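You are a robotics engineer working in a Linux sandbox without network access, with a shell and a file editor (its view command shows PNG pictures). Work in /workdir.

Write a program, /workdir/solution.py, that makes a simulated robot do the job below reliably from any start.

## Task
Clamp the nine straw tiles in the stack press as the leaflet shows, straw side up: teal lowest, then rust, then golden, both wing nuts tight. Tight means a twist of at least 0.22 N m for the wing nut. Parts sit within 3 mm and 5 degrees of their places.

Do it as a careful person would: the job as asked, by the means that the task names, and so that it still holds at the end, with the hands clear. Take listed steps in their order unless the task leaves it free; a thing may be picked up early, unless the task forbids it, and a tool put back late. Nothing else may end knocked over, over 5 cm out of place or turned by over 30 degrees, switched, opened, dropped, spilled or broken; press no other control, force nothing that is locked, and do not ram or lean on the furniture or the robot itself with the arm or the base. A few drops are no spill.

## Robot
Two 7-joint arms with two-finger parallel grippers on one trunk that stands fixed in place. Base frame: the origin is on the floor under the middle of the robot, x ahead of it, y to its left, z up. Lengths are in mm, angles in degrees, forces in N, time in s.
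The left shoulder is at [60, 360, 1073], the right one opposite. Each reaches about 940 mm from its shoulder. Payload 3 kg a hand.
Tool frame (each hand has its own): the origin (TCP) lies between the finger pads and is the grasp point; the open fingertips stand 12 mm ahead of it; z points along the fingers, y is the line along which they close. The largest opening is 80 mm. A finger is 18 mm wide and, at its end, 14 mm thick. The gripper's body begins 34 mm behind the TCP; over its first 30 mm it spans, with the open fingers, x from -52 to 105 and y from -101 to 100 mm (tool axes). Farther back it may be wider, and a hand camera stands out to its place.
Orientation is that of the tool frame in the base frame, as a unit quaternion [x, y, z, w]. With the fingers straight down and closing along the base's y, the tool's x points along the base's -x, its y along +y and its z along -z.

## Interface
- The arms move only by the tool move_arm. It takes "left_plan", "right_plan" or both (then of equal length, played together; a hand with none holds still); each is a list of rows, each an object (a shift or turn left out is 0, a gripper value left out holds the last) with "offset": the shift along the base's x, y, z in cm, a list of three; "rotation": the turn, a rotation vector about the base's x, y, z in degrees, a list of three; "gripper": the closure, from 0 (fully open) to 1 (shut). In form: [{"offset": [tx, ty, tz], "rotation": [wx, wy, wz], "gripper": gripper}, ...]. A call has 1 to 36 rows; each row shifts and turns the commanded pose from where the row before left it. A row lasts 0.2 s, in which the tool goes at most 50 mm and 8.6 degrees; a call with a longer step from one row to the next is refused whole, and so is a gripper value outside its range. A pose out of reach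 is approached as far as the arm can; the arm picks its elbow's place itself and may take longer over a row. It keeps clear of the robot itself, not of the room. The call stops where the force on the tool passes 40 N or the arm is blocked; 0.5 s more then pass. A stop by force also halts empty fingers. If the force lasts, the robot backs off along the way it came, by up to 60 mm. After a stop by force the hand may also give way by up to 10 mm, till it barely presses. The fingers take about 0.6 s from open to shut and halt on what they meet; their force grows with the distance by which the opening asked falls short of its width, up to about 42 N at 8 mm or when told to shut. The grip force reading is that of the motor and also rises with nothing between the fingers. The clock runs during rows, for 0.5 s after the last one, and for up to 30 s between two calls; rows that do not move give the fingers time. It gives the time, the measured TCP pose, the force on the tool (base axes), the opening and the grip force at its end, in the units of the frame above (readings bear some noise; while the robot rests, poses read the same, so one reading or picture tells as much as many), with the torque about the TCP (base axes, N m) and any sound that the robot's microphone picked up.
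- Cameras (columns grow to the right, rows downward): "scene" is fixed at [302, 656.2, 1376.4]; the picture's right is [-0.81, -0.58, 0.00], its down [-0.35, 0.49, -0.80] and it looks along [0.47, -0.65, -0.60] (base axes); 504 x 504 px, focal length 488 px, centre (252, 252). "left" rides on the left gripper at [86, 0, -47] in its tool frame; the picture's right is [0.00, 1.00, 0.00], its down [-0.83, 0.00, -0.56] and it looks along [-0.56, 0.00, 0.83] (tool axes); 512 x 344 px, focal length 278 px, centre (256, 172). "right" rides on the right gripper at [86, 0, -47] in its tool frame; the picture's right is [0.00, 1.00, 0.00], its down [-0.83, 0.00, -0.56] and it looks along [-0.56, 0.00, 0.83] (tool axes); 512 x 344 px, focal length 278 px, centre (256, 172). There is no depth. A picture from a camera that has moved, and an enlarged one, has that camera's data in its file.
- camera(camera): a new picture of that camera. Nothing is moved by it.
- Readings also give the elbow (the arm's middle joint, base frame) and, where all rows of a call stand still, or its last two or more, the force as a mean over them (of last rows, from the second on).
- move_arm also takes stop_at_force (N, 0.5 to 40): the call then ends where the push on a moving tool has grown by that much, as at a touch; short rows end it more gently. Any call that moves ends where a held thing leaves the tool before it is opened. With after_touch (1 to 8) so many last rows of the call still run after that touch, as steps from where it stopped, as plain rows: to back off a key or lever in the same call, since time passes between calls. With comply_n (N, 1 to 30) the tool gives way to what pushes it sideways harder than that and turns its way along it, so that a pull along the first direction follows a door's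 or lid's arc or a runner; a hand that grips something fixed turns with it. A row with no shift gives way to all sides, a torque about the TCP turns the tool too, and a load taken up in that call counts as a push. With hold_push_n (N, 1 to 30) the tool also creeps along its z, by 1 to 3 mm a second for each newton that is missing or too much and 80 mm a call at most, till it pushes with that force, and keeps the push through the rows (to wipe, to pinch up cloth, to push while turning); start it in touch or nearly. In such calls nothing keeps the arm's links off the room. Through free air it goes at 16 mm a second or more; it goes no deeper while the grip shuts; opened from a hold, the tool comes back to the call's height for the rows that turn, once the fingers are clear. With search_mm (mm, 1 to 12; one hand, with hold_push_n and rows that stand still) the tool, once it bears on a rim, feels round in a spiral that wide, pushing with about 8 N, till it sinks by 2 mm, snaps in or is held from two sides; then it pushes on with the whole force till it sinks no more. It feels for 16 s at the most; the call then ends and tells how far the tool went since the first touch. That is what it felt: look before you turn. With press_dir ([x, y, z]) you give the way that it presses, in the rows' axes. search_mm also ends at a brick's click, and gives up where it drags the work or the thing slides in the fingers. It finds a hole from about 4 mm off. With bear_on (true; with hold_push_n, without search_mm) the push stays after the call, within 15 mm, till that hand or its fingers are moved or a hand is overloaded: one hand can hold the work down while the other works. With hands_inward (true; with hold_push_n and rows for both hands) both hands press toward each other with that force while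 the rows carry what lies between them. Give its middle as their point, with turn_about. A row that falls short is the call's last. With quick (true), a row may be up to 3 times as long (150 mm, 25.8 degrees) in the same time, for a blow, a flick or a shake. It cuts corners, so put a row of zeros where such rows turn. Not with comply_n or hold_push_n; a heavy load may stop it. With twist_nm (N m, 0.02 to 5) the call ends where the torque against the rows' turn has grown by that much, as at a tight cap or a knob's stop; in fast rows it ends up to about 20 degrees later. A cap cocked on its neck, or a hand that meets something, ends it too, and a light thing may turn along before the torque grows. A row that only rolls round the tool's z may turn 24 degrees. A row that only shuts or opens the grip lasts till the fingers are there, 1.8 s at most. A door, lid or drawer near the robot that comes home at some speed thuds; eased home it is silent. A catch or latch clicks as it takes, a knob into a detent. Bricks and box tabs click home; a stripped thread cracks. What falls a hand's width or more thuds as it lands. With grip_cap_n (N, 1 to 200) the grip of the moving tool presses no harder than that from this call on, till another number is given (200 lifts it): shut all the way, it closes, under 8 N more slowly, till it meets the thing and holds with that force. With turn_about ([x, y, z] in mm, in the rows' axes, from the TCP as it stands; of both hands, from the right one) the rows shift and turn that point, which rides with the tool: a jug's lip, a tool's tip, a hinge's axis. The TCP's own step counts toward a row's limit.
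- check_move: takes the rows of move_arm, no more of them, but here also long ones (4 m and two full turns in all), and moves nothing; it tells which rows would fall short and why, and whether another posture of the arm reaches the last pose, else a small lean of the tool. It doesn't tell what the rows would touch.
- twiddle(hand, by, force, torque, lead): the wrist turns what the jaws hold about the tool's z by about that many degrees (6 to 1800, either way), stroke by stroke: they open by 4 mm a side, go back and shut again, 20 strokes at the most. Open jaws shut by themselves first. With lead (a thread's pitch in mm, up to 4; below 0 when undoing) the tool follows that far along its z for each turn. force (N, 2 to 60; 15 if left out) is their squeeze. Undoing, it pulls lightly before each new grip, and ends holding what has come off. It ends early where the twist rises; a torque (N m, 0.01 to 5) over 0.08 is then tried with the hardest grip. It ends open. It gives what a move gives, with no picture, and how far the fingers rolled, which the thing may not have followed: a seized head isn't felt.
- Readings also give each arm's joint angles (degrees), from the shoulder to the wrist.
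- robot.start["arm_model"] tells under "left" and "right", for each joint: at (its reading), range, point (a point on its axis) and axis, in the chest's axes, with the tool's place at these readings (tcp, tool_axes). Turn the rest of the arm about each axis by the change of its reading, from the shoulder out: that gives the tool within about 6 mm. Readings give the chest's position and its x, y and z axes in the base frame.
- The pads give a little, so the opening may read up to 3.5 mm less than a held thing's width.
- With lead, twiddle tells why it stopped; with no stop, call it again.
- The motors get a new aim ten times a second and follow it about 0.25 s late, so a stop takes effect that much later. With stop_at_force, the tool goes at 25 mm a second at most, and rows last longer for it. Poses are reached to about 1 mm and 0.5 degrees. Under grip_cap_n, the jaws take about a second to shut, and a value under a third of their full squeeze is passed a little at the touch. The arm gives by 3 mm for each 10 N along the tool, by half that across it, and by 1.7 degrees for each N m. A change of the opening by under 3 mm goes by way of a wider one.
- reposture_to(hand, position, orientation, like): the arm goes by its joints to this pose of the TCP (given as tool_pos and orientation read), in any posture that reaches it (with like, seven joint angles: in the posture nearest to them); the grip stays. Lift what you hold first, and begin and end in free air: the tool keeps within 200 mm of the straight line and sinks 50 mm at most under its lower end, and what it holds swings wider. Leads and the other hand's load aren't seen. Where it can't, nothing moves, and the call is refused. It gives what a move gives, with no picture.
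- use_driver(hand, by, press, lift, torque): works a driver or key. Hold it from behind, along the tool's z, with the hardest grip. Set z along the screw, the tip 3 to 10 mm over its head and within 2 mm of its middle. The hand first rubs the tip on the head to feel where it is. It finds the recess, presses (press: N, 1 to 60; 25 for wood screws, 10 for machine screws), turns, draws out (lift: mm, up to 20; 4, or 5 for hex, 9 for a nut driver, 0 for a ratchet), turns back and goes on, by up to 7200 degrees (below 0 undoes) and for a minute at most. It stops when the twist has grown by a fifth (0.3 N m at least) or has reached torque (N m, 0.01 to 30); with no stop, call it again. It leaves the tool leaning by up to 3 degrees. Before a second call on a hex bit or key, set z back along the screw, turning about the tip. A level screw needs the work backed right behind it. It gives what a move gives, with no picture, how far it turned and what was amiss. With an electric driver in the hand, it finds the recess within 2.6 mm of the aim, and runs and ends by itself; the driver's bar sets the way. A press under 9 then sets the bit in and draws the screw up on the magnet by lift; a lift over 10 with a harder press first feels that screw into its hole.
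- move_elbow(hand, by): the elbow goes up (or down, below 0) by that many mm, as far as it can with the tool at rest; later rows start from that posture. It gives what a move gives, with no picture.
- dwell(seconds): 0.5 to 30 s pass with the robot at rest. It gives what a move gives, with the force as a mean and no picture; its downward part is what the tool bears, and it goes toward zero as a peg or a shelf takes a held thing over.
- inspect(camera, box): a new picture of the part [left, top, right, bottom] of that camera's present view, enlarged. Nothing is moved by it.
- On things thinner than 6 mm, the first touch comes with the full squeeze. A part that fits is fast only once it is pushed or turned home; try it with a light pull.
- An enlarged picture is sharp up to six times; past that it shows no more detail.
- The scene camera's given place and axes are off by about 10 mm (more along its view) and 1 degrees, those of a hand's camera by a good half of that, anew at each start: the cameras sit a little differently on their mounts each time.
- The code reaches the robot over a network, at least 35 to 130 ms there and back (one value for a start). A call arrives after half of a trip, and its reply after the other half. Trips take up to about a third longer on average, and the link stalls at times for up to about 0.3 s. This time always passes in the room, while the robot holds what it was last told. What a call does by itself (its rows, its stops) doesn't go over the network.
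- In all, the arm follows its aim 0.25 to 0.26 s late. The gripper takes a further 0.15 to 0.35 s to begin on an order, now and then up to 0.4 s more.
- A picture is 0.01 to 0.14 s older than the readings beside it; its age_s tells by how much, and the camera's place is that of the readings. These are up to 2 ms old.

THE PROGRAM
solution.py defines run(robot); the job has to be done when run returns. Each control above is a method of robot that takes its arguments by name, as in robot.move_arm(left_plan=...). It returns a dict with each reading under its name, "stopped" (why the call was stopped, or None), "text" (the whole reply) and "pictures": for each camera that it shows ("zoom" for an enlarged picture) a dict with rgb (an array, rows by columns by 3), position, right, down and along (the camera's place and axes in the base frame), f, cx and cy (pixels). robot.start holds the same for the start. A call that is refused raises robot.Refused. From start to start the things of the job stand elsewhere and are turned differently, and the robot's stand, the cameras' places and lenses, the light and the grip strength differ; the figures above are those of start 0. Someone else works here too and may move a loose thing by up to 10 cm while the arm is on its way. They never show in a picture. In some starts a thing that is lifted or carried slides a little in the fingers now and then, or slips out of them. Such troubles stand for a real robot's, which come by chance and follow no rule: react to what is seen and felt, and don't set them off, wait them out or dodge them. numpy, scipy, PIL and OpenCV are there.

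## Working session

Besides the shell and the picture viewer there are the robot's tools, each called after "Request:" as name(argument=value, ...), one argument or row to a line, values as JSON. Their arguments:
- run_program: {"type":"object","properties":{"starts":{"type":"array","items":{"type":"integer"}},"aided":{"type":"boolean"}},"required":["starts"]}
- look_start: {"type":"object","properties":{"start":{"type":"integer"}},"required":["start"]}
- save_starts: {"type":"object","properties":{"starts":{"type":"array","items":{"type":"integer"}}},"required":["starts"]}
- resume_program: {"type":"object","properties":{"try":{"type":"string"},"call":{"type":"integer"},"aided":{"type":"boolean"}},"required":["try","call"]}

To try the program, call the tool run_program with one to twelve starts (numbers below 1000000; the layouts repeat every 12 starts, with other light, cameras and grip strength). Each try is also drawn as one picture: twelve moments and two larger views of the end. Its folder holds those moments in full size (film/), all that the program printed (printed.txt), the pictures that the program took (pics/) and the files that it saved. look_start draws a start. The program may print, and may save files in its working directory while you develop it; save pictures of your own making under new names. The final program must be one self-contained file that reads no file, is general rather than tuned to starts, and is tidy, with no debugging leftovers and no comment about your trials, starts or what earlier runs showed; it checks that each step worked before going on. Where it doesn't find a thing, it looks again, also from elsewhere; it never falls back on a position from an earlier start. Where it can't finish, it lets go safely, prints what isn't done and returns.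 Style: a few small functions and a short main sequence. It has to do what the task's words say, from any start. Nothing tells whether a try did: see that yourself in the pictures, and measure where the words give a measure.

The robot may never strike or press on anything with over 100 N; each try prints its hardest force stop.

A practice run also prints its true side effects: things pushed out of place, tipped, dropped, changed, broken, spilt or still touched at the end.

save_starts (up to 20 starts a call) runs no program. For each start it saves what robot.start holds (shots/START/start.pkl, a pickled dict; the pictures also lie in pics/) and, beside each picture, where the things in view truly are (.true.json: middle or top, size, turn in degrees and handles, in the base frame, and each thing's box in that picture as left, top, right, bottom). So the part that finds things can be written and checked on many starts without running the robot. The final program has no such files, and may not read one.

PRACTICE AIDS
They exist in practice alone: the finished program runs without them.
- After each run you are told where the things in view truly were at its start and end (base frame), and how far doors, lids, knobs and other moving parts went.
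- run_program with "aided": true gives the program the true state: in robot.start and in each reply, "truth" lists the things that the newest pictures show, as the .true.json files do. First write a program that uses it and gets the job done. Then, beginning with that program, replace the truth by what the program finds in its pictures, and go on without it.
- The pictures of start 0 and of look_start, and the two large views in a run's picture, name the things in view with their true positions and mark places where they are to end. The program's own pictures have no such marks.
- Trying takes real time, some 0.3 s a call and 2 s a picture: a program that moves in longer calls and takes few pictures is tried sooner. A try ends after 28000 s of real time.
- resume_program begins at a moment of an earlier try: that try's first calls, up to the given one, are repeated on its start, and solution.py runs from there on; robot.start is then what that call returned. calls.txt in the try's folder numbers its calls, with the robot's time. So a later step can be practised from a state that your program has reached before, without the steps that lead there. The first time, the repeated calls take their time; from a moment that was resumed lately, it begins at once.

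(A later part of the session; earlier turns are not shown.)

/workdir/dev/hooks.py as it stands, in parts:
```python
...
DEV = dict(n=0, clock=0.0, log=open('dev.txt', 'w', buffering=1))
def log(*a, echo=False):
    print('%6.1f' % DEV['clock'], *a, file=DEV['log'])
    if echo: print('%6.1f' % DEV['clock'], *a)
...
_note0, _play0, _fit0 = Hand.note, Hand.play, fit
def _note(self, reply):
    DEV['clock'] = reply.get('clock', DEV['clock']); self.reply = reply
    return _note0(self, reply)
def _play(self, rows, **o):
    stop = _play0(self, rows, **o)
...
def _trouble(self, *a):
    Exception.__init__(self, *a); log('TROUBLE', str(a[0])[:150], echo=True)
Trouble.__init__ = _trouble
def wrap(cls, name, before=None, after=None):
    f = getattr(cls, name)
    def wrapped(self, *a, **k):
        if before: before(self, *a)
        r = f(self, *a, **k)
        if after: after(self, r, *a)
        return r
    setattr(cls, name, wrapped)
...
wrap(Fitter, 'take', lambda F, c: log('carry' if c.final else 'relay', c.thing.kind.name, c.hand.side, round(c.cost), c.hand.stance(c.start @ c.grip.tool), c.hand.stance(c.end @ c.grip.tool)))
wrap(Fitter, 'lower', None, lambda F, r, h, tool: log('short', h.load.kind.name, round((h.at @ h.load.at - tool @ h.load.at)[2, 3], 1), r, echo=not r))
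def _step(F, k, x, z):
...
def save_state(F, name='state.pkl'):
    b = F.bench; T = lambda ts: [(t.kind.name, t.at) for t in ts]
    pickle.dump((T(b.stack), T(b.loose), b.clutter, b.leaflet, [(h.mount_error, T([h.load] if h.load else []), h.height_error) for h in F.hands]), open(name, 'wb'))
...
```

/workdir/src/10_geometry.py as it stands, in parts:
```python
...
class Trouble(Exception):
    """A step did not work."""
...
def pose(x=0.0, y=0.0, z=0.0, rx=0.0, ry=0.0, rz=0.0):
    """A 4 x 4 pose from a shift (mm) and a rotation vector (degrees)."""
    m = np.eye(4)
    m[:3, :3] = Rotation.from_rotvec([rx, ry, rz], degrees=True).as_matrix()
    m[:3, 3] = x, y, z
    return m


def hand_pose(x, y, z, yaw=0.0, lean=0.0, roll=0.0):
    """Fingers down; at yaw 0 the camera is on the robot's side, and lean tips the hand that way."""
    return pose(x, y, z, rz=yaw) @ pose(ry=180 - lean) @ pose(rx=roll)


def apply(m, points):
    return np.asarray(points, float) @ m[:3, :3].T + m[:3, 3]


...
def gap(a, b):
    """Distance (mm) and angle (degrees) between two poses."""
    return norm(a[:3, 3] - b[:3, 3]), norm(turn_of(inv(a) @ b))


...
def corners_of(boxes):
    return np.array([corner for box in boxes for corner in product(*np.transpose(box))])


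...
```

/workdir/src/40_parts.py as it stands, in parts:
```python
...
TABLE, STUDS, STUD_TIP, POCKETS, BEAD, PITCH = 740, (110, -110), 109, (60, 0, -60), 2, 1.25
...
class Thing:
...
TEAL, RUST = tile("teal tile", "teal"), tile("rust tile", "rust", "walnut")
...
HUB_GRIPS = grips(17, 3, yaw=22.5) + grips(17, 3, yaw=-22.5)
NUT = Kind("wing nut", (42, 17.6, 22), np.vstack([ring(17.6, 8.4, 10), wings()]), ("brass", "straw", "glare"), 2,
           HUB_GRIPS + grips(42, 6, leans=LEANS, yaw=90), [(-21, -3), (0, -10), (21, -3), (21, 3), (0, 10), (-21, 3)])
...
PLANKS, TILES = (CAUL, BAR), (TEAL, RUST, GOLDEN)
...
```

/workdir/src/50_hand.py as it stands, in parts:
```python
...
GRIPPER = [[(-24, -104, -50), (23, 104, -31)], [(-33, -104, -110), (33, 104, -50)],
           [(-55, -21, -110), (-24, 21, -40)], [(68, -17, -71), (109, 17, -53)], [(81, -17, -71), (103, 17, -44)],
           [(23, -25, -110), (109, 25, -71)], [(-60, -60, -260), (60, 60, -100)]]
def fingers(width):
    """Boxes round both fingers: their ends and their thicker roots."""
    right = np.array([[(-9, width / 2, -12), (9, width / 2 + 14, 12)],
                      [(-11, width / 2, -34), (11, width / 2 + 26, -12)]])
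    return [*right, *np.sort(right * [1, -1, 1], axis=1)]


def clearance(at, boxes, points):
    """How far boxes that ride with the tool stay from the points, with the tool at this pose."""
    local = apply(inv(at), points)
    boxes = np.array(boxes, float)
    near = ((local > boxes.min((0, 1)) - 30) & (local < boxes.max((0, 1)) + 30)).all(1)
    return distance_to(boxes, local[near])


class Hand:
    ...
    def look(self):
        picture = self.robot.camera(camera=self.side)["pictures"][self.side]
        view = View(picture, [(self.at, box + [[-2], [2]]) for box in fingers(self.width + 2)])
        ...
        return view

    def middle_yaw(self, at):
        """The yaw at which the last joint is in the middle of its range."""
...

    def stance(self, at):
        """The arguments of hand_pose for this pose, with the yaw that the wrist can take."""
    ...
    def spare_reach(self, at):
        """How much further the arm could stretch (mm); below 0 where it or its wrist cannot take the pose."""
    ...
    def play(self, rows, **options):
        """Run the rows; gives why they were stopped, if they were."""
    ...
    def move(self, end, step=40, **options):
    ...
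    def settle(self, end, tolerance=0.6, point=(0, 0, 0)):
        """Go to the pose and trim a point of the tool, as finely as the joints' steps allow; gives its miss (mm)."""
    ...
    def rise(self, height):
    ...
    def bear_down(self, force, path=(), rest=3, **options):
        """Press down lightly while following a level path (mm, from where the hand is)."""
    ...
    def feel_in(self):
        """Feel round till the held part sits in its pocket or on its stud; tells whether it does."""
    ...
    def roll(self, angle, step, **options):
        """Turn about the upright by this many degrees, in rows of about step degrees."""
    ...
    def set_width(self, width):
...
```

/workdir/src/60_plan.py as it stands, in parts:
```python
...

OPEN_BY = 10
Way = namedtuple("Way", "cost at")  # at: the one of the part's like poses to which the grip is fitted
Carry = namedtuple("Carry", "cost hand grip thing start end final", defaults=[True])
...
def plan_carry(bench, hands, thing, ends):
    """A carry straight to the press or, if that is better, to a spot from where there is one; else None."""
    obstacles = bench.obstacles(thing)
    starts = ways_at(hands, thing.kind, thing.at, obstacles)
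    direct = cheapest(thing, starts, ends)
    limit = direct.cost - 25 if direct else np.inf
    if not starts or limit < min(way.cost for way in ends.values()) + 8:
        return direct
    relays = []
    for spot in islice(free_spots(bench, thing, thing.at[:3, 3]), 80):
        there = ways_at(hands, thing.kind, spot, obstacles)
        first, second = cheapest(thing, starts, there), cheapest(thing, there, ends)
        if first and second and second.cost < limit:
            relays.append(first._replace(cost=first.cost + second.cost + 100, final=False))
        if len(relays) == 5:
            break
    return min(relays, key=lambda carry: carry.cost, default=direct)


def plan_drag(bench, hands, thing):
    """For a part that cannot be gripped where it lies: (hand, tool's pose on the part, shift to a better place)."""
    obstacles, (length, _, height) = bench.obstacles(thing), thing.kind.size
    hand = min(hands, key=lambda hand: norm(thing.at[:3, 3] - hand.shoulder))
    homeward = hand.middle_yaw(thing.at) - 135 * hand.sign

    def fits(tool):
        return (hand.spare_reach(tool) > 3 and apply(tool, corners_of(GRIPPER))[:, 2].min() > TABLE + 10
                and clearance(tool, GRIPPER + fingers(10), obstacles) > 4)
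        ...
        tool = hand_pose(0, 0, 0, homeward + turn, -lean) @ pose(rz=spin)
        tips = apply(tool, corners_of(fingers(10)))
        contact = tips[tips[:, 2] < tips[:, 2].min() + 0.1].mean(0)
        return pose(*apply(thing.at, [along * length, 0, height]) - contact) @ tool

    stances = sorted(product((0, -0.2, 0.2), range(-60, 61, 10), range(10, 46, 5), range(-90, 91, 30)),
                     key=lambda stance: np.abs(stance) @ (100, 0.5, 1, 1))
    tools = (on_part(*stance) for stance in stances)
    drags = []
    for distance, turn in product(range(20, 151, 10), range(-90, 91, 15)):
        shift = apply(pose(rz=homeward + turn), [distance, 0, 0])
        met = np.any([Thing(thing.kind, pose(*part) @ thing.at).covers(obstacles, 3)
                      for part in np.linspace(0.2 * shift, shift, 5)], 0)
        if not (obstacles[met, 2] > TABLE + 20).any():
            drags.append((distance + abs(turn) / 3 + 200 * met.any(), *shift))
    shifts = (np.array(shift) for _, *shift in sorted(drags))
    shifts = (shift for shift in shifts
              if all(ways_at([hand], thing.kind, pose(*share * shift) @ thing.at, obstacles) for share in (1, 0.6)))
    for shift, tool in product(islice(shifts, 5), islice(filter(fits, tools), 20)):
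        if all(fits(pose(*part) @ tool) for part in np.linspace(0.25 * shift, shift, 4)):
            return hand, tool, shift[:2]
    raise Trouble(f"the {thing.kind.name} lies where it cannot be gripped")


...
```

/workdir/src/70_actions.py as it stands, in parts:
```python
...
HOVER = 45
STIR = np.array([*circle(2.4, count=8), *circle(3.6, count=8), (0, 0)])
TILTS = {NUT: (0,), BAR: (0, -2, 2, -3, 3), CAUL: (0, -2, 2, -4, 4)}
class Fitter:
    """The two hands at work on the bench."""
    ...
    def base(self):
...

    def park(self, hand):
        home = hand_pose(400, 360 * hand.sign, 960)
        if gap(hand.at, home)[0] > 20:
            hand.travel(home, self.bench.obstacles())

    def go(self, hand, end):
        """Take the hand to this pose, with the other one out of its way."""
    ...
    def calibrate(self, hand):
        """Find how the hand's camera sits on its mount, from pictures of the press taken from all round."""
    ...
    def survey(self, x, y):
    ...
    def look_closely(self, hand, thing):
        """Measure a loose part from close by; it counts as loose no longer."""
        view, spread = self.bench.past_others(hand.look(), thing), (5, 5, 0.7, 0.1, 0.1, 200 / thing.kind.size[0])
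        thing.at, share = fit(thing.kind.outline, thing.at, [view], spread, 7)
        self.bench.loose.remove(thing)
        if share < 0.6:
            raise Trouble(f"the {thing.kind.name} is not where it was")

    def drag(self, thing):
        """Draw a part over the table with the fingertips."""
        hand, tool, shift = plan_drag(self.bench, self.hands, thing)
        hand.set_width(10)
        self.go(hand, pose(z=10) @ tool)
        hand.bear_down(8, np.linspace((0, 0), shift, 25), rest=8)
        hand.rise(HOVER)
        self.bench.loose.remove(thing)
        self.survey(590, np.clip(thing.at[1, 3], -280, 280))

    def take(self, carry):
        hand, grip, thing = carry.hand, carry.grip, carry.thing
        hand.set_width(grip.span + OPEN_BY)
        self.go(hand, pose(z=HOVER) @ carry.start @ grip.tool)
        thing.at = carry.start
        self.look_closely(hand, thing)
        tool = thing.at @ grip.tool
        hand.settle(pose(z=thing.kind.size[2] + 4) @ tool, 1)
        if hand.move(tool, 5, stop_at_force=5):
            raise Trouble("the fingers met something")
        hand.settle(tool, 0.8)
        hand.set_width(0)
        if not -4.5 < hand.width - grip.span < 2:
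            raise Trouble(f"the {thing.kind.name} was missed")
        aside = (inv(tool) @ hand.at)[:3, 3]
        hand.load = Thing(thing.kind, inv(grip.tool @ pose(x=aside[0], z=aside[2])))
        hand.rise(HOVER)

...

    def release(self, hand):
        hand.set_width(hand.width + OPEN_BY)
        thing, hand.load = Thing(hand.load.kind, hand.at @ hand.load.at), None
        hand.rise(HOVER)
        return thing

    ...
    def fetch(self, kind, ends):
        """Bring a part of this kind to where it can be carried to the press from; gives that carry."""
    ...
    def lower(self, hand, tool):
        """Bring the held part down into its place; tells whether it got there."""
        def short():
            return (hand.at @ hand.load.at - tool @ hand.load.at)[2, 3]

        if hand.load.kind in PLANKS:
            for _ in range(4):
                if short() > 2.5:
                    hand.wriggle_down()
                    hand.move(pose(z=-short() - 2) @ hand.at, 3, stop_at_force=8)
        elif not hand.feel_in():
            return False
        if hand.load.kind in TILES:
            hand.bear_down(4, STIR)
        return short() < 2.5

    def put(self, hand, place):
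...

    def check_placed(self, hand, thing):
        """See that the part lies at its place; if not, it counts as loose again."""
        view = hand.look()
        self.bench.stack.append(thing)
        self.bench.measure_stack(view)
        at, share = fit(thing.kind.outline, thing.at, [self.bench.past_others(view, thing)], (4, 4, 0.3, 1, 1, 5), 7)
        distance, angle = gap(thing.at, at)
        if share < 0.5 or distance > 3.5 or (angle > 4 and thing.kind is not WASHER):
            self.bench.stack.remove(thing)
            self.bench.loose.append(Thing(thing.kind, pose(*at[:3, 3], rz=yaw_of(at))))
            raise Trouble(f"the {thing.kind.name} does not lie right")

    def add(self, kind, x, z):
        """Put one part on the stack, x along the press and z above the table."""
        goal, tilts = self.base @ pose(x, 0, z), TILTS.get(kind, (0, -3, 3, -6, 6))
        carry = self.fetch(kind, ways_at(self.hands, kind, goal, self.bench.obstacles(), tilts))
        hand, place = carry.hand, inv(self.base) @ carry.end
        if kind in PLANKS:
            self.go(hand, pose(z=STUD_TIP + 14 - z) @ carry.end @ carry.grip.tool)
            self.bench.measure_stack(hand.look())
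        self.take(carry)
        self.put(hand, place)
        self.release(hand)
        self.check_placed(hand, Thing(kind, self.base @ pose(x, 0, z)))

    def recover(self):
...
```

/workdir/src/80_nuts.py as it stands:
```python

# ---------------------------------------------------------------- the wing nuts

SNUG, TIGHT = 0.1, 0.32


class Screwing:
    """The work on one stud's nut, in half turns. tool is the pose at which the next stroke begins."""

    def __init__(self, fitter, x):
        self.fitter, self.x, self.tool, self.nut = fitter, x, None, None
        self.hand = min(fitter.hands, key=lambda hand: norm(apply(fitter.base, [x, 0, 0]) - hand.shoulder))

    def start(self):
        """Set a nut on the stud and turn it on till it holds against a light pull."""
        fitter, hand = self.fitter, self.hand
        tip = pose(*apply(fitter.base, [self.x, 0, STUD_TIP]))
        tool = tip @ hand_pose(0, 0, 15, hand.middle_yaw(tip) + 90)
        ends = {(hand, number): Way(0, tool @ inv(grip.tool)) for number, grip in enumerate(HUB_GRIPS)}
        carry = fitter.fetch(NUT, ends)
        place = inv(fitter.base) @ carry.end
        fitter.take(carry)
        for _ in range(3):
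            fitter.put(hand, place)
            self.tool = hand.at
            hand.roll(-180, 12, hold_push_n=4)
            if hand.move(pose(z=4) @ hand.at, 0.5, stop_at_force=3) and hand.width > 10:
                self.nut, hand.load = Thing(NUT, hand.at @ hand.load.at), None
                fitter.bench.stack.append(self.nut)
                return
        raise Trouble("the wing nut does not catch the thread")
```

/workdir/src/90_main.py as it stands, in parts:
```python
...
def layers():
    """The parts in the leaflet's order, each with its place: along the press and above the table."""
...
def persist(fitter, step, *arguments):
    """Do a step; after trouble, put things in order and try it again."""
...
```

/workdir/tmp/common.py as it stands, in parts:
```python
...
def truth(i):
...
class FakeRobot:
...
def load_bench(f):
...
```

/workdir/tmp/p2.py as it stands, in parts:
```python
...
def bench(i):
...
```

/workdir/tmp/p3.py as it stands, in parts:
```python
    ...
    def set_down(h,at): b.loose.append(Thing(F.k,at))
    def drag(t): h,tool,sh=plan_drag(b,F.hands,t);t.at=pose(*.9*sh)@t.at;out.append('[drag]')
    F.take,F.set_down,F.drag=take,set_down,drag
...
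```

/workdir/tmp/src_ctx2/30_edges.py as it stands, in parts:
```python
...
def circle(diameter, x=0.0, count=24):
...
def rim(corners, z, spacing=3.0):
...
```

```bash
cd /workdir && cat runs/016_start*/dev.txt | grep feel_in | sed 's/.*\] //' | sed 's/[0-9.-]\+/N/g' | sort | uniq -c; grep -A12 -m2 'STEP 22 0' runs/016_start4/dev.txt | cut -c1-210; grep feel_in runs/016_start4/dev.txt | head -8 | sed 's/.*-1\]}//; s/ q .*el \[[^]]*\]//' | cut -c1-220
```

```text
    130 
      7 stopped in row N (left hand): it sank and bears again, or is held from two sides; the commanded pose is now the measured one
     33 stopped in row N (right hand): it sank and bears again, or is held from two sides; the commanded pose is now the measured one
 150.6 STEP 22 0
 150.6 carry teal tile right 25 [ 739.5 -323.8  756.5    4.3  -10.     0. ] [795.5 -30.1 779.6 -72.7 -10.   -3. ]
 159.1 r set_width. 4  [759.4  25.3 821.8  15.7  25.    0.1] w 57.9 F [-0.1 -0.1  0.1] M [-0.01, 0.0, -0.01] q [ 16  56  15  78 -39  25  39] el [ 348 -251 1181] 
 163.5 r take.go 18  [ 740.7 -323.7  880.1    4.5  -10.1   -0.1] w 57.9 F [ 0.1 -0.3  0.2] M [0.01, 0.0, 0.01] q [-15  44  24  83 -18  66   8] el [ 335 -400 1246] 
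 165.3 r take.go 6  [ 738.7 -323.7  801.4    4.5  -10.1   -0.1] w 57.9 F [ 0.5 -0.1 -0.2] M [-0.01, 0.02, 0.01] q [-13  51  21  83 -19  59   9] el [ 353 -401 1210] 
 165.3   fit 8 look_closely. change [1.09, -0.57, -1.05, 0.0, -0.01, -0.6] share 0.99 at [ 738.5 -324.5  738.6    0.    -0.     3.7]
 166.8 r take.settle 4  [ 740.  -324.6  769.7    3.5  -10.    -0.1] w 57.9 F [ 0.3 -0.2 -0.3] M [-0.01, -0.03, -0.01] q [-12  54  20  82 -20  57  10] el [ 358 -400 1192] 
 168.4 r take.move 5 {'stop_at_force': 5} [ 740.7 -323.9  755.2    3.5  -10.    -0.1] w 57.9 F [ 0.1 -0.3  0.2] M [-0.01, -0.01, 0.04] q [-12  56  19  81 -20  56  10] el [ 366 -395 1184] 
 170.2 r set_width. 4  [ 740.8 -324.7  755.4    3.8   -9.9    0.2] w 46.7 F [-0.1 -0.3  0.1] M [-0.03, 0.01, 0.0] q [-12  56  19  81 -20  56  10] el [ 365 -395 1182] 
 171.9 r take.rise 6  [ 740.3 -324.   800.5    3.8   -9.9    0.2] w 46.7 F [-0.4 -0.2  0.3] M [-0.01, 0.02, 0.01] q [-12  51  20  83 -19  59   9] el [ 353 -397 1209] 
 176.4 r aim.go 18  [796.  -30.6 890.3 -72.7 -10.   -3.1] w 46.7 F [ 0.   0.2 -0.1] M [0.0, 0.01, 0.0] q [15 61 13 50 -2 64 95] el [ 360 -258 1150] 
 178.0 r aim.go 5  [795.  -30.1 823.9 -72.7 -10.   -3.1] w 46.7 F [-0.1 -0.2 -0.4] M [0.0, 0.0, 0.01] q [15 67 12 49 -2 59 94] el [ 364 -251 1119] 
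 178.0   fit 9 check_load. change [1.21, -0.19, -0.68, -0.04, -0.33, -0.32] share 1.00 at [795.4 -28.9 806.4   2.4  -2.2 -73.5]
--
 266.3 STEP 22 0
 266.3 carry teal tile right 24 [ 721.2 -119.1  756.5   15.9  -10.     0. ] [794.4 -31.5 778.4 -72.8 -10.   -3. ]
 279.9 r set_width. 4  [ 589.8 -119.4 1080.3    0.1    0.1    0. ] w 58.2 F [-0.2  0.2  0.1] M [-0.03, 0.01, -0.01] q [  2   5  22 110  -2  64  26] el [ 168 -322 1382] 
 283.7 r take.go 16  [ 720.7 -119.4  801.2   15.9  -10.1   -0. ] w 58.2 F [ 0.3  0.2 -0.5] M [0.02, 0.02, -0.02] q [  7  54  17  75 -15  62  11] el [ 361 -298 1190] 
 283.7   fit 15 look_closely. change [0.97, -0.7, -1.08, 0.01, -0.01, 0.08] share 1.00 at [ 720.3 -120.1  738.5    0.    -0.    16. ]
 285.2 r take.settle 4  [ 722.4 -119.   769.9   15.8  -10.1   -0. ] w 58.2 F [0.2 0.1 0. ] M [0.02, 0.03, 0.03] q [  7  58  17  73 -16  60  11] el [ 363 -294 1173] 
 286.8 r take.move 5 {'stop_at_force': 5} [ 722.3 -119.9  755.4   16.3   -9.6    0. ] w 58.2 F [-0.  -0.1  0.2] M [-0.01, 0.03, 0.03] q [  7  59  16  73 -16  58  11] el [ 366 -296 1167] 
 288.6 r set_width. 4  [ 722.3 -119.9  755.4   16.3   -9.6    0. ] w 47.2 F [0.  0.1 0.1] M [0.0, -0.01, 0.02] q [  7  59  16  73 -16  58  11] el [ 366 -296 1167] 
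 290.3 r take.rise 6  [ 722.2 -120.2  800.2   16.3  -10.    -0. ] w 47.2 F [-0.1 -0.3  0.4] M [0.0, 0.01, 0.01] q [  7  54  17  75 -15  62  11] el [ 356 -297 1191] 
 294.6 r aim.go 18  [793.8 -31.4 822.9 -72.5 -10.   -3.4] w 47.2 F [ 0.5  0.1 -0.5] M [0.0, 0.01, -0.01] q [19 66  6 51  4 58 91] el [ 360 -245 1127] 
 294.6   fit 16 check_load. change [1.06, -0.16, -0.29, -0.01, 0.03, -0.14] share 0.96 at [794.3 -30.3 805.8   2.9  -2.1 -73.2]
 294.6   fit 17 measure_stack. change [0.1, 0.14, 0.08, 0.0, -0.0, 0.06] share 1.00 at [794.5 -29.2 738.4   0.    0.  106.7]
 296.3 r aim.settle 4  [794.3 -32.1 783.7 -73.1 -10.   -2.9] w 47.2 F [ 0.4 -0.   0.1] M [-0.01, -0.01, 0.02] q [19 71  6 47  4 57 92] el [ 365 -244 1093] 
 142.3 r feel_in.bear_down 5 {'hold_push_n': 4, 'press_dir': [0, 0, -1], 'search_mm': 4} [759.6  24.9 778.7  15.6  25.1   0. ] w 47.1 F [0.2 0.1 3.4] M [-0.03, -0.04, -0.03] stopped in row 5 (right hand): it sank and bea
 200.7 r feel_in.bear_down 5 {'hold_push_n': 4, 'press_dir': [0, 0, -1], 'search_mm': 4} [795.5 -30.3 778.3 -71.4  -9.5  -2.2] w 46.8 F [0.  0.  3.5] M [-0.09, 0.07, -0.01] 
 223.2 r feel_in.bear_down 5 {'hold_push_n': 4, 'press_dir': [0, 0, -1], 'search_mm': 4} [793.6 -30.9 779.4 -72.7  -9.5  -3.1] w 46.9 F [-0.  -0.2  3.2] M [0.1, -0.18, 0.06] 
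 245.9 r feel_in.bear_down 5 {'hold_push_n': 4, 'press_dir': [0, 0, -1], 'search_mm': 4} [793.8 -30.7 778.6 -72.3 -10.3  -2.4] w 46.9 F [ 0.1 -0.2  3.6] M [0.01, 0.03, -0.18] 
 315.2 r feel_in.bear_down 5 {'hold_push_n': 4, 'press_dir': [0, 0, -1], 'search_mm': 4} [796.2 -30.2 778.3 -73.   -9.6  -1.8] w 47.2 F [ 0.2 -0.2  3.4] M [-0.11, 0.11, 0.02] 
 336.5 r feel_in.bear_down 5 {'hold_push_n': 4, 'press_dir': [0, 0, -1], 'search_mm': 4} [795.  -30.3 778.3 -70.6  -9.8  -2.1] w 47.2 F [ 0.4 -0.1  3.5] M [-0.08, 0.1, -0.02] 
 359.0 r feel_in.bear_down 5 {'hold_push_n': 4, 'press_dir': [0, 0, -1], 'search_mm': 4} [794.4 -29.1 779.7 -71.9  -9.6  -2.1] w 47.2 F [-0.   0.   3.4] M [0.01, 0.06, -0.02] 
 429.9 r feel_in.bear_down 5 {'hold_push_n': 4, 'press_dir': [0, 0, -1], 'search_mm': 4} [794.3 -30.6 778.6 -72.1 -10.1  -2.6] w 46.9 F [0.3 0.  3.3] M [0.06, 0.08, -0.03] 
```

View /workdir/runs/016_start3/film.png

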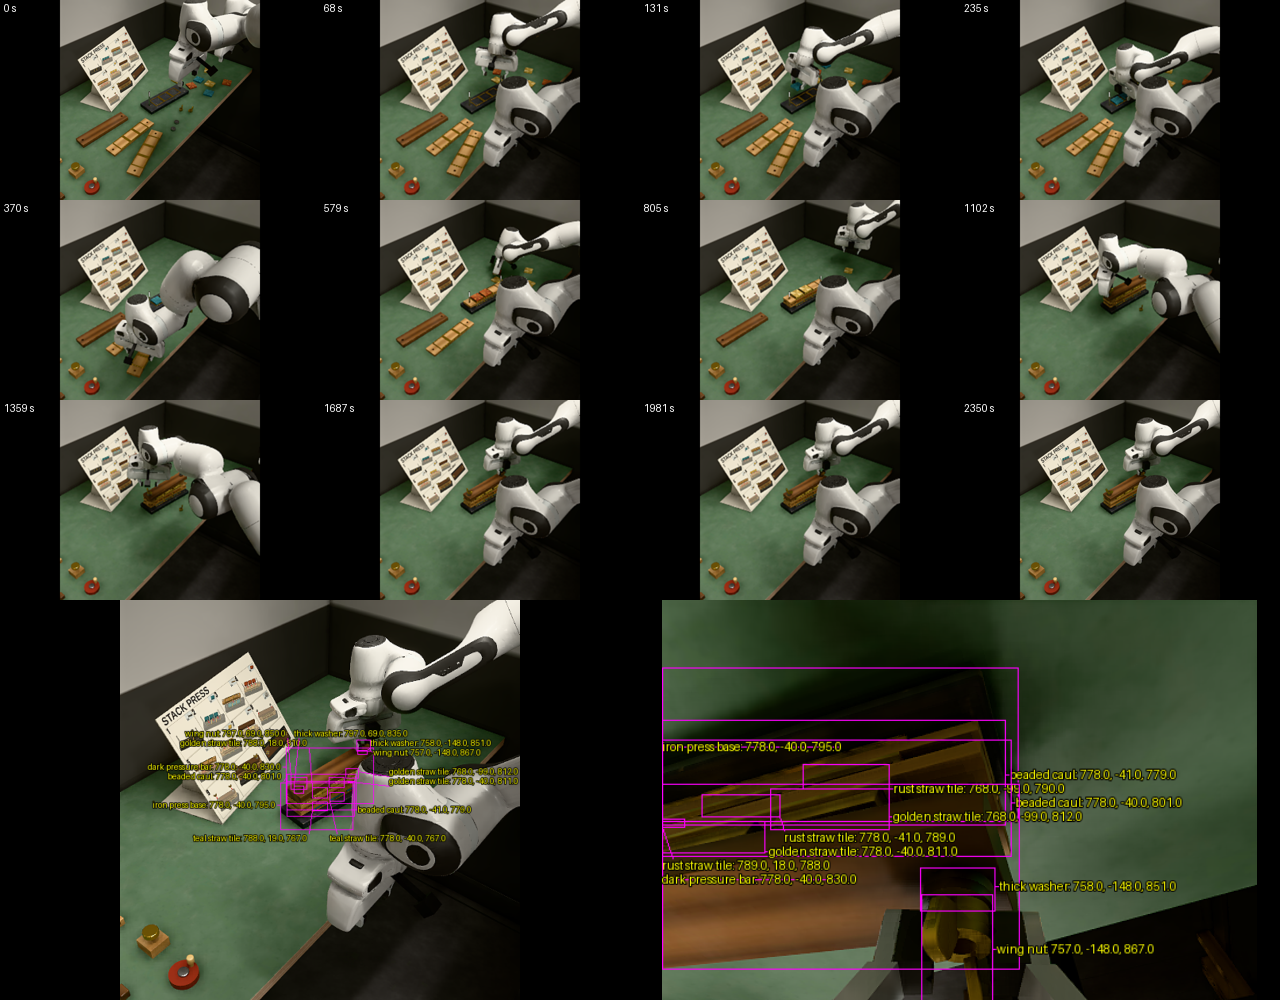

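```bash
cd /workdir
f(){ sed 's/ q \[.*el \[[^]]*\]//; s/stopped in row/row/' | cut -c1-200; }; grep -B5 'fingers met' runs/016_start3/dev.txt | f; grep -B4 'fingers met' runs/016_start4/dev.txt | f; grep -h 'carry teal\|relay teal' runs/016_start3/dev.txt | tail -n 4;  grep -h 'carry teal\|relay teal' runs/016_start4/dev.txt | tail -n 3
```

```text
 324.8 l take.go 19  [608.3 358.5 881.7 -73.9   0.2  -0.3] w 65.8 F [-0.3  0.3 -0. ] M [0.0, -0.01, -0.02] 
 326.5 l take.go 6  [606.1 357.6 797.6 -73.4   0.2   0. ] w 65.8 F [ 0.3 -0.1 -0.1] M [0.0, -0.03, 0.03] 
 326.5   fit 23 look_closely. change [-0.03, -0.06, -0.1, 0.01, -0.05, -0.05] share 0.96 at [623.9 301.2 739.8  -0.   -0.1 -73.5]
 328.2 l take.settle 4  [607.3 359.  770.4 -73.4   0.2   0. ] w 65.8 F [-0.1  0.1 -0.3] M [-0.01, -0.06, 0.01] 
 329.9 l take.move 6 {'stop_at_force': 5} [607.9 358.9 754.4 -73.3  -0.3   0.1] w 65.8 F [-1.4 -0.9  3.1] M [-0.04, 0.01, 0.01] row 6 (left hand): the force on the tool changed by as much as was asked
 329.9 TROUBLE the fingers met something
--
 360.7 l take.go 3  [606.3 358.1 798.1 -73.6  -0.2  -0.1] w 66.1 F [ 0.1 -0.1 -0.3] M [-0.01, -0.03, 0.01] 
 360.7   fit 25 look_closely. change [-0.1, 0.14, 0.34, 0.0, -0.04, -0.06] share 0.96 at [624.2 301.2 740.1  -0.   -0.  -73.5]
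 362.4 l take.settle 4  [609.4 358.6 769.3 -73.6   0.    0.4] w 66.1 F [ 0.4 -0.  -0.1] M [0.01, 0.01, 0.02] 
 363.5 l take.settle 3  [607.3 358.1 770.4 -73.6   0.    0.4] w 66.1 F [-0.4  0.1 -0.2] M [0.01, -0.04, -0.01] 
 365.2 l take.move 6 {'stop_at_force': 5} [606.7 359.8 754.2 -73.6   0.3  -0.2] w 66.1 F [ 0.1 -0.6  3. ] M [-0.02, 0.04, 0.04] row 6 (left hand): the force on the tool changed by as much as was asked
 365.2 TROUBLE the fingers met something
 942.8 l take.go 18  [631.8 383.5 799.2 -82.5   0.3  -0.2] w 66.0 F [-0.3  0.2  0.1] M [-0.03, -0.02, -0.01] 
 942.8   fit 60 look_closely. change [-0.29, 0.1, -0.01, -0.01, -0.01, -0.05] share 0.98 at [639.3 322.9 739.6  -0.   -0.  -82.6]
 944.5 l take.settle 4  [631.6 381.6 769.  -82.9  -0.2   0.1] w 66.0 F [ 0.1  0.  -0.5] M [-0.02, 0.0, -0.02] 
 946.3 l take.move 6 {'stop_at_force': 5} [632.3 382.2 754.3 -82.5  -0.2   0.2] w 66.0 F [-0.6  0.   1.5] M [0.0, -0.04, 0.03] row 6 (left hand): the force on the tool changed by as much as was asked;
 946.3 TROUBLE the fingers met something
--
 973.0 l take.go 18  [632.1 382.2 799.6 -82.1   0.2   0. ] w 66.0 F [-0.3  0.4 -0.1] M [-0.02, 0.04, -0.01] 
 973.0   fit 62 look_closely. change [-0.06, 0.51, -0.31, -0.01, -0.02, 0.02] share 0.98 at [639.7 322.7 739.5  -0.   -0.  -82.5]
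 974.8 l take.settle 4  [631.6 382.6 769.1 -82.6   0.2   0. ] w 66.0 F [-0.1  0.1 -0.4] M [0.02, -0.04, 0.04] 
 976.6 l take.move 6 {'stop_at_force': 5} [632.  381.4 754.3 -82.6  -0.   -0. ] w 66.0 F [-0.5  0.   1.4] M [-0.02, -0.01, 0.03] row 6 (left hand): the force on the tool changed by as much as was aske
 976.6 TROUBLE the fingers met something
 100.5 carry teal tile right 13 [ 625.3 -236.5  757.5  102.3   20.    -0. ] [786.9  15.8 779.9  80.   20.   -0. ]
 153.1 carry teal tile right 17 [ 725.4 -310.   755.2  183.4   -0.    -0. ] [779.6 -29.1 777.   80.   -0.   -0. ]
 257.3 carry teal tile right 21 [ 896.  -396.8  757.3  168.   -15.     0. ] [ 764.7 -110.1  779.2   80.   -15.    -0. ]
 609.5 carry teal tile right 25 [ 719.1 -120.   755.8   16.4   -5.     0. ] [809.7 -83.6 777.6 106.7  -5.    3. ]
 732.8 carry teal tile right 25 [ 720.  -119.   755.8   17.    -5.     0. ] [809.9 -83.6 778.2 106.6  -5.    3. ]
 849.6 carry teal tile right 24 [ 719.4 -120.   755.9   17.6   -5.    -0. ] [809.7 -83.7 778.2 106.6  -5.    3. ]
```

```bash
cd /workdir && f(){ sed 's/ q \[.*el \[[^]]*\]//; s/stopped in row/row/; s/{[^}]*}//' | cut -c1-150; }; for s in 0 3 11; do grep -m1 -A8 'carry wing' runs/016_start$s/dev.txt | head -1;  grep -m2 ' l start\.' runs/016_start$s/dev.txt | f; grep 'run.roll.*twist' runs/016_start$s/dev.txt | sed -n '1p;5p;9p;12p' | f; done; tail -n 3 runs/016_start3/calls.txt | cut -c1-400; python3 -c "
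import pickle;s=pickle.load(open('shots/0/start.pkl','rb'));print(list(s))"
```

```text
1416.5 carry wing nut left 4 [626.7   3.5 755.  -82.5   0.   -0. ] [781.1 103.7 864.9  25.4   0.    0. ]
1458.8 l start.roll 17  [ 780.6  102.9  863.  -154.1   -0.    -0. ] w 15.6 F [-1.4  1.2  4.2] M [0.02, 0.07, 0.01] 
1460.0 l start.move 11  [ 780.6  102.9  863.  -154.    -0.    -0. ] w 15.6 F [ 0.8  0.1 -0.4] M [0.01, 0.0, -0.05] row 3 (left hand): the force on the
1474.2 l run.roll 32  [ 780.6  102.9  861.9 -154.1   -0.1    0.1] w 15.9 F [ 0.3  0.3 -0.5] M [0.0, -0.02, 0.02] 
1535.2 l run.roll 32  [ 780.9  103.1  859.7 -153.9   -0.1   -0. ] w 16.0 F [ 0.5  4.  -0. ] M [-0.03, -0.03, 0.03] 
1594.4 l run.roll 32  [ 780.3  102.6  857.2 -154.2   -0.1    0.2] w 16.1 F [-6.2  1.9  0.1] M [-0.06, -0.09, -0.02] 
1641.9 l run.roll 32  [ 781.1  103.2  855.2 -153.9   -0.2   -0.1] w 16.0 F [3.1 3.7 0.1] M [-0.01, -0.02, -0.01] 
1021.2 carry wing nut left 4 [ 621.   -45.9  755.  -115.     0.    -0. ] [796.1  69.4 864.4  23.5  -0.    0. ]
1063.5 l start.roll 17  [ 795.7   68.3  863.6 -156.5    0.2    0. ] w 16.3 F [-8.1  0.7  4.1] M [0.05, -0.03, -0.03] 
1064.5 l start.move 11  [ 795.7   68.3  863.6 -156.6    0.2    0. ] w 16.3 F [-3.6  0.1  1.1] M [0.01, -0.04, -0.01] row 2 (left hand): the force on t
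1080.5 l run.roll 32  [ 795.6   68.3  864.3 -156.2    0.1    0.2] w 16.1 F [-6.6  1.7  2.5] M [-0.01, -0.04, 0.01] 
1143.0 l run.roll 32  [ 795.6   68.3  860.5 -156.5    0.2    0.3] w 15.8 F [-7.5  0.4  0.3] M [-0.03, -0.03, -0.01] 
1210.1 l run.roll 32  [ 796.1   68.7  857.3 -156.5    0.4    0.3] w 15.9 F [-10.7   1.3   1.4] M [-0.06, -0.01, 0.02] 
1258.9 l run.roll 32  [ 795.9   68.4  856.8 -156.2    0.1    0.2] w 16.0 F [-3.4 -0.8  0.1] M [-0.01, -0.06, 0.03] 
1777.7 carry wing nut left 4 [621.    1.7 754.9 -69.    0.   -0. ] [753.2 114.4 862.6  25.5   0.    0. ]
1814.5 l start.roll 17  [ 752.5  113.1  862.6 -154.6    0.2    0.1] w 16.3 F [-6.9  0.1  3.7] M [0.05, 0.02, -0.03] 
1815.5 l start.move 11  [ 752.4  113.1  862.6 -154.7    0.2    0.1] w 16.3 F [-2.9  0.6  0.1] M [0.01, -0.04, 0.0] row 2 (left hand): the force on the
1830.6 l run.roll 32  [ 752.9  113.2  861.5 -154.3    0.2   -0.1] w 16.1 F [-0.1  0.1  0. ] M [0.02, 0.02, 0.0] 
1888.3 l run.roll 32  [ 752.5  113.   859.3 -154.5    0.4    0.1] w 16.0 F [-8.8  1.2  1.5] M [-0.02, -0.04, 0.02] 
1947.7 l run.roll 32  [ 752.4  113.   856.5 -154.5    0.6    0.1] w 16.2 F [-6.4 -0.9  1.9] M [-0.04, -0.03, 0.06] 
1996.3 l run.roll 32  [ 752.8  112.9  855.3 -135.9    0.3    0.1] w 16.2 F [ 0.1 -0.2  0.4] M [0.02, 0.04, 0.06] row 28 (left hand): the torque grew b
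935 2331.8 s move_arm
936 2332.9 s move_arm
937 2349.7 s move_arm
['stopped', 'text', 'clock', 'left_tool_pos', 'left_orientation', 'left_ft_force', 'left_moment', 'left_width', 'left_finger_force', 'left_joint angles', 'left_elbow', 'right_tool_pos', 'right_orientation', 'right_ft_force', 'right_moment', 'right_width', 'right_finger_force', 'right_joint angles', 'right_elbow', 'chest position', 'chest axes', 'pictures', 'arm_model']
```

```bash
cd /workdir && python3 - <<'EOF'
p='src/60_plan.py';s=open(p).read()
a=s.index("def plan_drag");b=s.index("    drags = []")
s=s[:a]+'''def homeward(hand, thing):
    """The direction from a part to the hand's shoulder, as a yaw."""
    return hand.middle_yaw(thing.at) - 135 * hand.sign


def can_touch(hand, tool, obstacles):
    return (hand.spare_reach(tool) > 6 and apply(tool, corners_of(GRIPPER))[:, 2].min() > TABLE + 10
            and clearance(tool, GRIPPER + fingers(SHUT), obstacles) > 6)


def touches(hand, thing, obstacles):
    """Poses of the tool with the fingertips on top of a part, the handiest first."""
    length, _, height = thing.kind.size
    stances = product((0, -0.2, 0.2), range(-60, 61, 10), range(10, 46, 5), range(-90, 91, 30))
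    for along, turn, lean, spin in sorted(stances, key=lambda stance: np.abs(stance) @ (100, 0.5, 1, 1)):
        tool = hand_pose(0, 0, 0, homeward(hand, thing) + turn, -lean) @ pose(rz=spin)
        tips = apply(tool, corners_of(fingers(SHUT)))
        contact = tips[tips[:, 2] < tips[:, 2].min() + 0.1].mean(0)
        tool = pose(*apply(thing.at, [along * length, 0, height]) - contact) @ tool
        if can_touch(hand, tool, obstacles):
            yield tool


def plan_drag(bench, hand, thing):
    """For a part that cannot be gripped where it lies: the tool's pose on it, and a shift to a better place."""
    obstacles = bench.obstacles(thing)
'''+s[b:]
s=s.replace("shift = apply(pose(rz=homeward + turn), [distance, 0, 0])","shift = apply(pose(rz=homeward(hand, thing) + turn), [distance, 0, 0])")
s=s.replace("    obstacles = bench.obstacles(thing)\n    drags = []\n","    obstacles, drags = bench.obstacles(thing), []\n")
s=s.replace('''product(islice(shifts, 5), islice(filter(fits, tools), 20)):
        if all(fits(pose(*part) @ tool) for part in np.linspace(0.25 * shift, shift, 4)):
            return hand, tool, shift[:2]''','''product(islice(shifts, 5), islice(touches(hand, thing, obstacles), 20)):
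        if all(can_touch(hand, pose(*part) @ tool, obstacles) for part in np.linspace(0.25 * shift, shift, 4)):
            return tool, shift[:2]''')
s=s.replace("OPEN_BY = 10\n","OPEN_BY, SHUT = 10, 5\n")
open(p,'w').write(s)

p='src/70_actions.py';s=open(p).read()
s=s.replace("STIR = np.array([*circle(2.4, count=8), *circle(3.6, count=8), (0, 0)])","STIR = np.array([*circle(5, count=10), *circle(9, count=14), (0, 0)])")
a=s.index("    def drag(self");b=s.index("        self.bench.loose.remove(thing)\n        self.survey")
s=s[:a]+'''    def stroke(self, hand, tool, force, path):
        """Press the fingertips on a part and take it along a path."""
        hand.set_width(SHUT)
        self.go(hand, pose(z=8) @ tool)
        hand.bear_down(force, path, rest=8)
        hand.rise(HOVER)

    def drag(self, thing):
        hand = self.nearer_hand(thing.at)
        tool, shift = plan_drag(self.bench, hand, thing)
        self.stroke(hand, tool, 8, np.linspace((0, 0), shift, 25))
'''+s[b:]
s=s.replace('''    def park(self, hand):''','''    def nearer_hand(self, at):
        return min(self.hands, key=lambda hand: norm(at[:3, 3] - hand.shoulder))

    def park(self, hand):''')
s=s.replace('''        if hand.move(tool, 5, stop_at_force=5):
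            raise Trouble("the fingers met something")
        hand.settle(tool, 0.8)
''','''        if not hand.move(tool, 5, stop_at_force=5):
            hand.settle(tool, 0.8)
        elif gap(hand.at, tool)[0] > 3.5:
            raise Trouble("the fingers met something")
''')
s=s.replace('''        elif not hand.feel_in():
            return False
        if hand.load.kind in TILES:
            hand.bear_down(4, STIR)
        return short() < 2.5
''','''        elif hand.load.kind in TILES:
            hand.bear_down(3, rest=8)
            return short() < BEAD + 2.5
        elif not hand.feel_in():
            return False
        return short() < 2.5
''')
s=s.replace('''    def check_placed(self''','''    def seat(self, hand, tile):
        """Stir a tile with the fingertips, so that it drops into its pocket if it rides on the rim."""
        tool = next(touches(hand, tile, self.bench.obstacles()), None)
        if tool is not None:
            self.stroke(hand, tool, 5, STIR)
            hand.set_width(70)

    def check_placed(self''')
s=s.replace('''        self.check_placed(hand, Thing(kind, self.base @ pose(x, 0, z)))
''','''        thing = Thing(kind, self.base @ pose(x, 0, z))
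        if kind in TILES:
            self.seat(hand, thing)
        self.check_placed(hand, thing)
''')
open(p,'w').write(s)

open('src/80_nuts.py','w').write('''

# ---------------------------------------------------------------- the wing nuts

SNUG, TIGHT = 0.1, 0.32


class Screwing:
    """The work on one stud's nut, in half turns. tool is the pose at which the next stroke begins."""

    def __init__(self, fitter, x):
        self.fitter, self.x, self.tool = fitter, x, None
        self.hand = fitter.nearer_hand(fitter.base @ pose(x))

    def start(self):
        """Set a nut on the stud and turn it on till it holds against a light pull."""
        fitter, hand = self.fitter, self.hand
        tip = pose(*apply(fitter.base, [self.x, 0, STUD_TIP]))
        tip = tip @ pose(rz=hand.middle_yaw(tip) + 110)
        carry = fitter.fetch(NUT, {(hand, number): Way(0, tip) for number in range(len(HUB_GRIPS))})
        place = inv(fitter.base) @ tip
        fitter.take(carry)
        for _ in range(3):
            fitter.put(hand, place)
            hand.roll(-180, 12, hold_push_n=4)
            if hand.move(pose(z=4) @ hand.at, 0.5, stop_at_force=3) and hand.width > 10:
                self.tool = hand.at @ inv(carry.grip.tool) @ pose(rz=180) @ HUB_GRIPS[-1].tool
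                fitter.bench.stack.append(fitter.release(hand, 56))
                return
        raise Trouble("the wing nut does not catch the thread")

    def grip(self):
        hand = self.hand
        hand.set_width(56)
        if gap(hand.at, self.tool)[0] > 10:
            self.fitter.go(hand, pose(z=25) @ self.tool)
        hand.settle(self.tool, 0.8)
        hand.set_width(0)
        if not 13 < hand.width < 22:
            raise Trouble("the wing nut was missed")

    def note(self):
        """Work out the next grip from where the hand has got to."""
        hand = self.hand
        turned = hand.stance(self.tool)[3] - hand.stance(hand.at)[3]
        back = 180 * (hand.stance(hand.at)[3] < hand.middle_yaw(hand.at) - 60)
        self.tool = pose(*0.06 * hand.force[:2], -PITCH * turned / 360) @ self.tool @ pose(rz=turned - back)

    def turn(self, step, twist):
        """Turn on to the end of this half turn; tells whether the twist has stopped that."""
        hand = self.hand
        self.grip()
        stop = hand.roll(hand.middle_yaw(hand.at) - 90 - hand.stance(hand.at)[3], step, twist_nm=twist)
        self.note()
        return bool(stop)

    def leave(self):
        self.hand.set_width(56)
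        self.hand.rise(HOVER)
''')
p='src/70_actions.py';s=open(p).read()
s=s.replace('''    def release(self, hand):
        hand.set_width(hand.width + OPEN_BY)''','''    def release(self, hand, width=0):
        hand.set_width(max(width, hand.width + OPEN_BY))''')
open(p,'w').write(s)

p='dev/hooks.py';s=open(p).read()
s=s.replace("    return _note0(self, reply)\n","""    t = reply.get('text', '').lower()
    for w in ('crack', 'thud', 'click', 'sound', 'heard'):
        if w in t and DEV['clock'] > 0: log('SOUND', t[max(0, t.index(w) - 40):t.index(w) + 60].replace('\\n', ' ')); break
    return _note0(self, reply)
""")
s=s.replace("log('TROUBLE', str(a[0])[:150], echo=True)","DEV['troubles'] = DEV.get('troubles', 0) + 1; log('TROUBLE', str(a[0])[:150], echo=DEV['troubles'] < 7)")
s=s.replace(", r, echo=not r))",", r))")
open(p,'w').write(s)

open('dev/x.py','w').write('''
rng = np.random.default_rng(1)
def _jog(F, r, h, place):
    if h.load.kind in TILES:
        d = rng.uniform(-1, 1, 3) * (2.5, 2.5, 2.5); h.play([{'offset': [d[0] / 10, d[1] / 10, 0], 'rotation': [0, 0, d[2]]}, {}, {}]); log('jog', d)
wrap(Fitter, 'aim', None, _jog)
def _truth(F, h, thing, tag):
    T = F.left.robot.camera(camera=h.side).get('truth', [])
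    T = T['things'] if isinstance(T, dict) else T
    t = min((t for t in T if 'tile' in t['name']), key=lambda t: norm(np.array(t['centre']) - apply(thing.at, [0, 0, 5])))
    log('TRUTH', tag, thing.kind.name, np.array(t['centre']) - [*thing.at[:2, 3], 0], {k: v for k, v in t.items() if k not in ('name', 'centre', 'box', 'size')})
wrap(Fitter, 'seat', lambda F, h, t: _truth(F, h, t, 'before'), lambda F, r, h, t: _truth(F, h, t, 'after '))
def run(robot):
    n = int(os.getcwd().split('start')[-1])
    F = Fitter(robot); b = F.bench
    try:
        for h in F.hands:
            F.calibrate(h); F.survey(590, 280 * h.sign)
        for layer in layers(): persist(F, F.add, *layer)
        save_state(F)
        SS = [Screwing(F, x) for x in STUDS]
        for S in SS:
            persist(F, S.start)
            for k in range(8):
                if S.turn(6, 0.1): log('early stop', k, echo=True)
            S.leave()
        for k in range(6):
            done = []
            for S in SS:
                done.append(S.turn(3, 0.08)); h = S.hand
                log('round', k, h.side, done[-1], 'yaw %.0f' % (h.stance(h.at)[3] - h.middle_yaw(h.at)), 'level %.1f' % (S.tool[2, 3] - 755), 'Mz', h.moment[2], 'w', h.width, echo=True); S.leave()
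            if all(done): break
        for top in (0.2, 0.35, 0.35) + ((0.7, 1.2) if n == 0 else ()):
            for S in SS:
                h = S.hand; S.grip(); curve = []; y0 = h.stance(h.at)[3]
                for i in range(90):
                    if h.stance(h.at)[3] < h.middle_yaw(h.at) - 140:
                        S.note(); S.grip(); y0 += 180
                    h.play([{'rotation': [0, 0, -2]}, {}, {}]); curve.append((round(y0 - h.stance(h.at)[3]), h.moment[2].item()))
                    if abs(h.moment[2]) > top: break
                log(h.side[0], ' '.join('%d:%.2f' % c for c in curve[:-1:1 + len(curve) // 8] + curve[-1:]), 'w', h.width, echo=True)
                S.note(); h.set_width(56); h.look(); S.leave()
        F.park(h)
    except Trouble as t:
        log('GAVE UP', echo=True)
    log('elbow', DEV['elbow'], echo=True)
''')
EOF
sed -i 's/def drag(t): h,tool,sh=plan_drag(b,F.hands,t)/def drag(t): tool,sh=plan_drag(b,F.nearer_hand(t.at),t)/' tmp/p3.py
dev/build.sh dev/hooks.py dev/x.py; python3 -c "
import pickle;T=pickle.load(open('runs/006_start0/truth.pkl','rb'));print(T[1])
exec(open('tmp/common.py').read())
for s in (4,3):
  b=load_bench(f'runs/016_start{s}/state_22_60.pkl');F=Fitter(FakeRobot(s));F.bench=b
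  for z in (22,44,66):
    for x in POCKETS:
      t=Thing(TEAL,F.base@pose(x,0,z));print(s,z,x,[h.stance(next(touches(h,t,b.obstacles()),np.eye(4)))[3:].round().tolist() for h in F.hands])
"
```

```text
1203 solution.py
{'name': 'teal straw tile', 'centre': [756.0, -310.0, 745.0], 'size': [48.0, 48.0, 10.0], 'yaw': -94.0, 'tilt': 0, 'foot_top_z': [740.0, 750.0]}
4 22 60 [[-155.0, -40.0, -0.0], [219.0, -30.0, -0.0]]
4 22 0 [[-208.0, -15.0, -0.0], [164.0, -10.0, -0.0]]
4 22 -60 [[-211.0, -35.0, -0.0], [140.0, -10.0, -0.0]]
4 44 60 [[-215.0, -10.0, -0.0], [219.0, -30.0, -0.0]]
4 44 0 [[-208.0, -15.0, -0.0], [164.0, -10.0, -0.0]]
4 44 -60 [[-211.0, -30.0, -0.0], [150.0, -10.0, -0.0]]
4 66 60 [[-205.0, -10.0, -0.0], [209.0, -10.0, -0.0]]
4 66 0 [[-208.0, -15.0, -0.0], [204.0, -10.0, -0.0]]
4 66 -60 [[-211.0, -30.0, -0.0], [200.0, -10.0, -0.0]]
3 22 60 [[-155.0, -20.0, -0.0], [208.0, -20.0, -0.0]]
3 22 0 [[-219.0, -15.0, -0.0], [204.0, -10.0, -0.0]]
3 22 -60 [[-223.0, -25.0, -0.0], [140.0, -25.0, -0.0]]
3 44 60 [[-145.0, -10.0, -0.0], [208.0, -15.0, -0.0]]
3 44 0 [[-219.0, -15.0, -0.0], [204.0, -10.0, -0.0]]
3 44 -60 [[-223.0, -20.0, -0.0], [140.0, -25.0, -0.0]]
3 66 60 [[-205.0, -10.0, 0.0], [208.0, -10.0, -0.0]]
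3 66 0 [[-209.0, -10.0, -0.0], [204.0, -10.0, -0.0]]
3 66 -60 [[-213.0, -20.0, -0.0], [200.0, -10.0, -0.0]]
```

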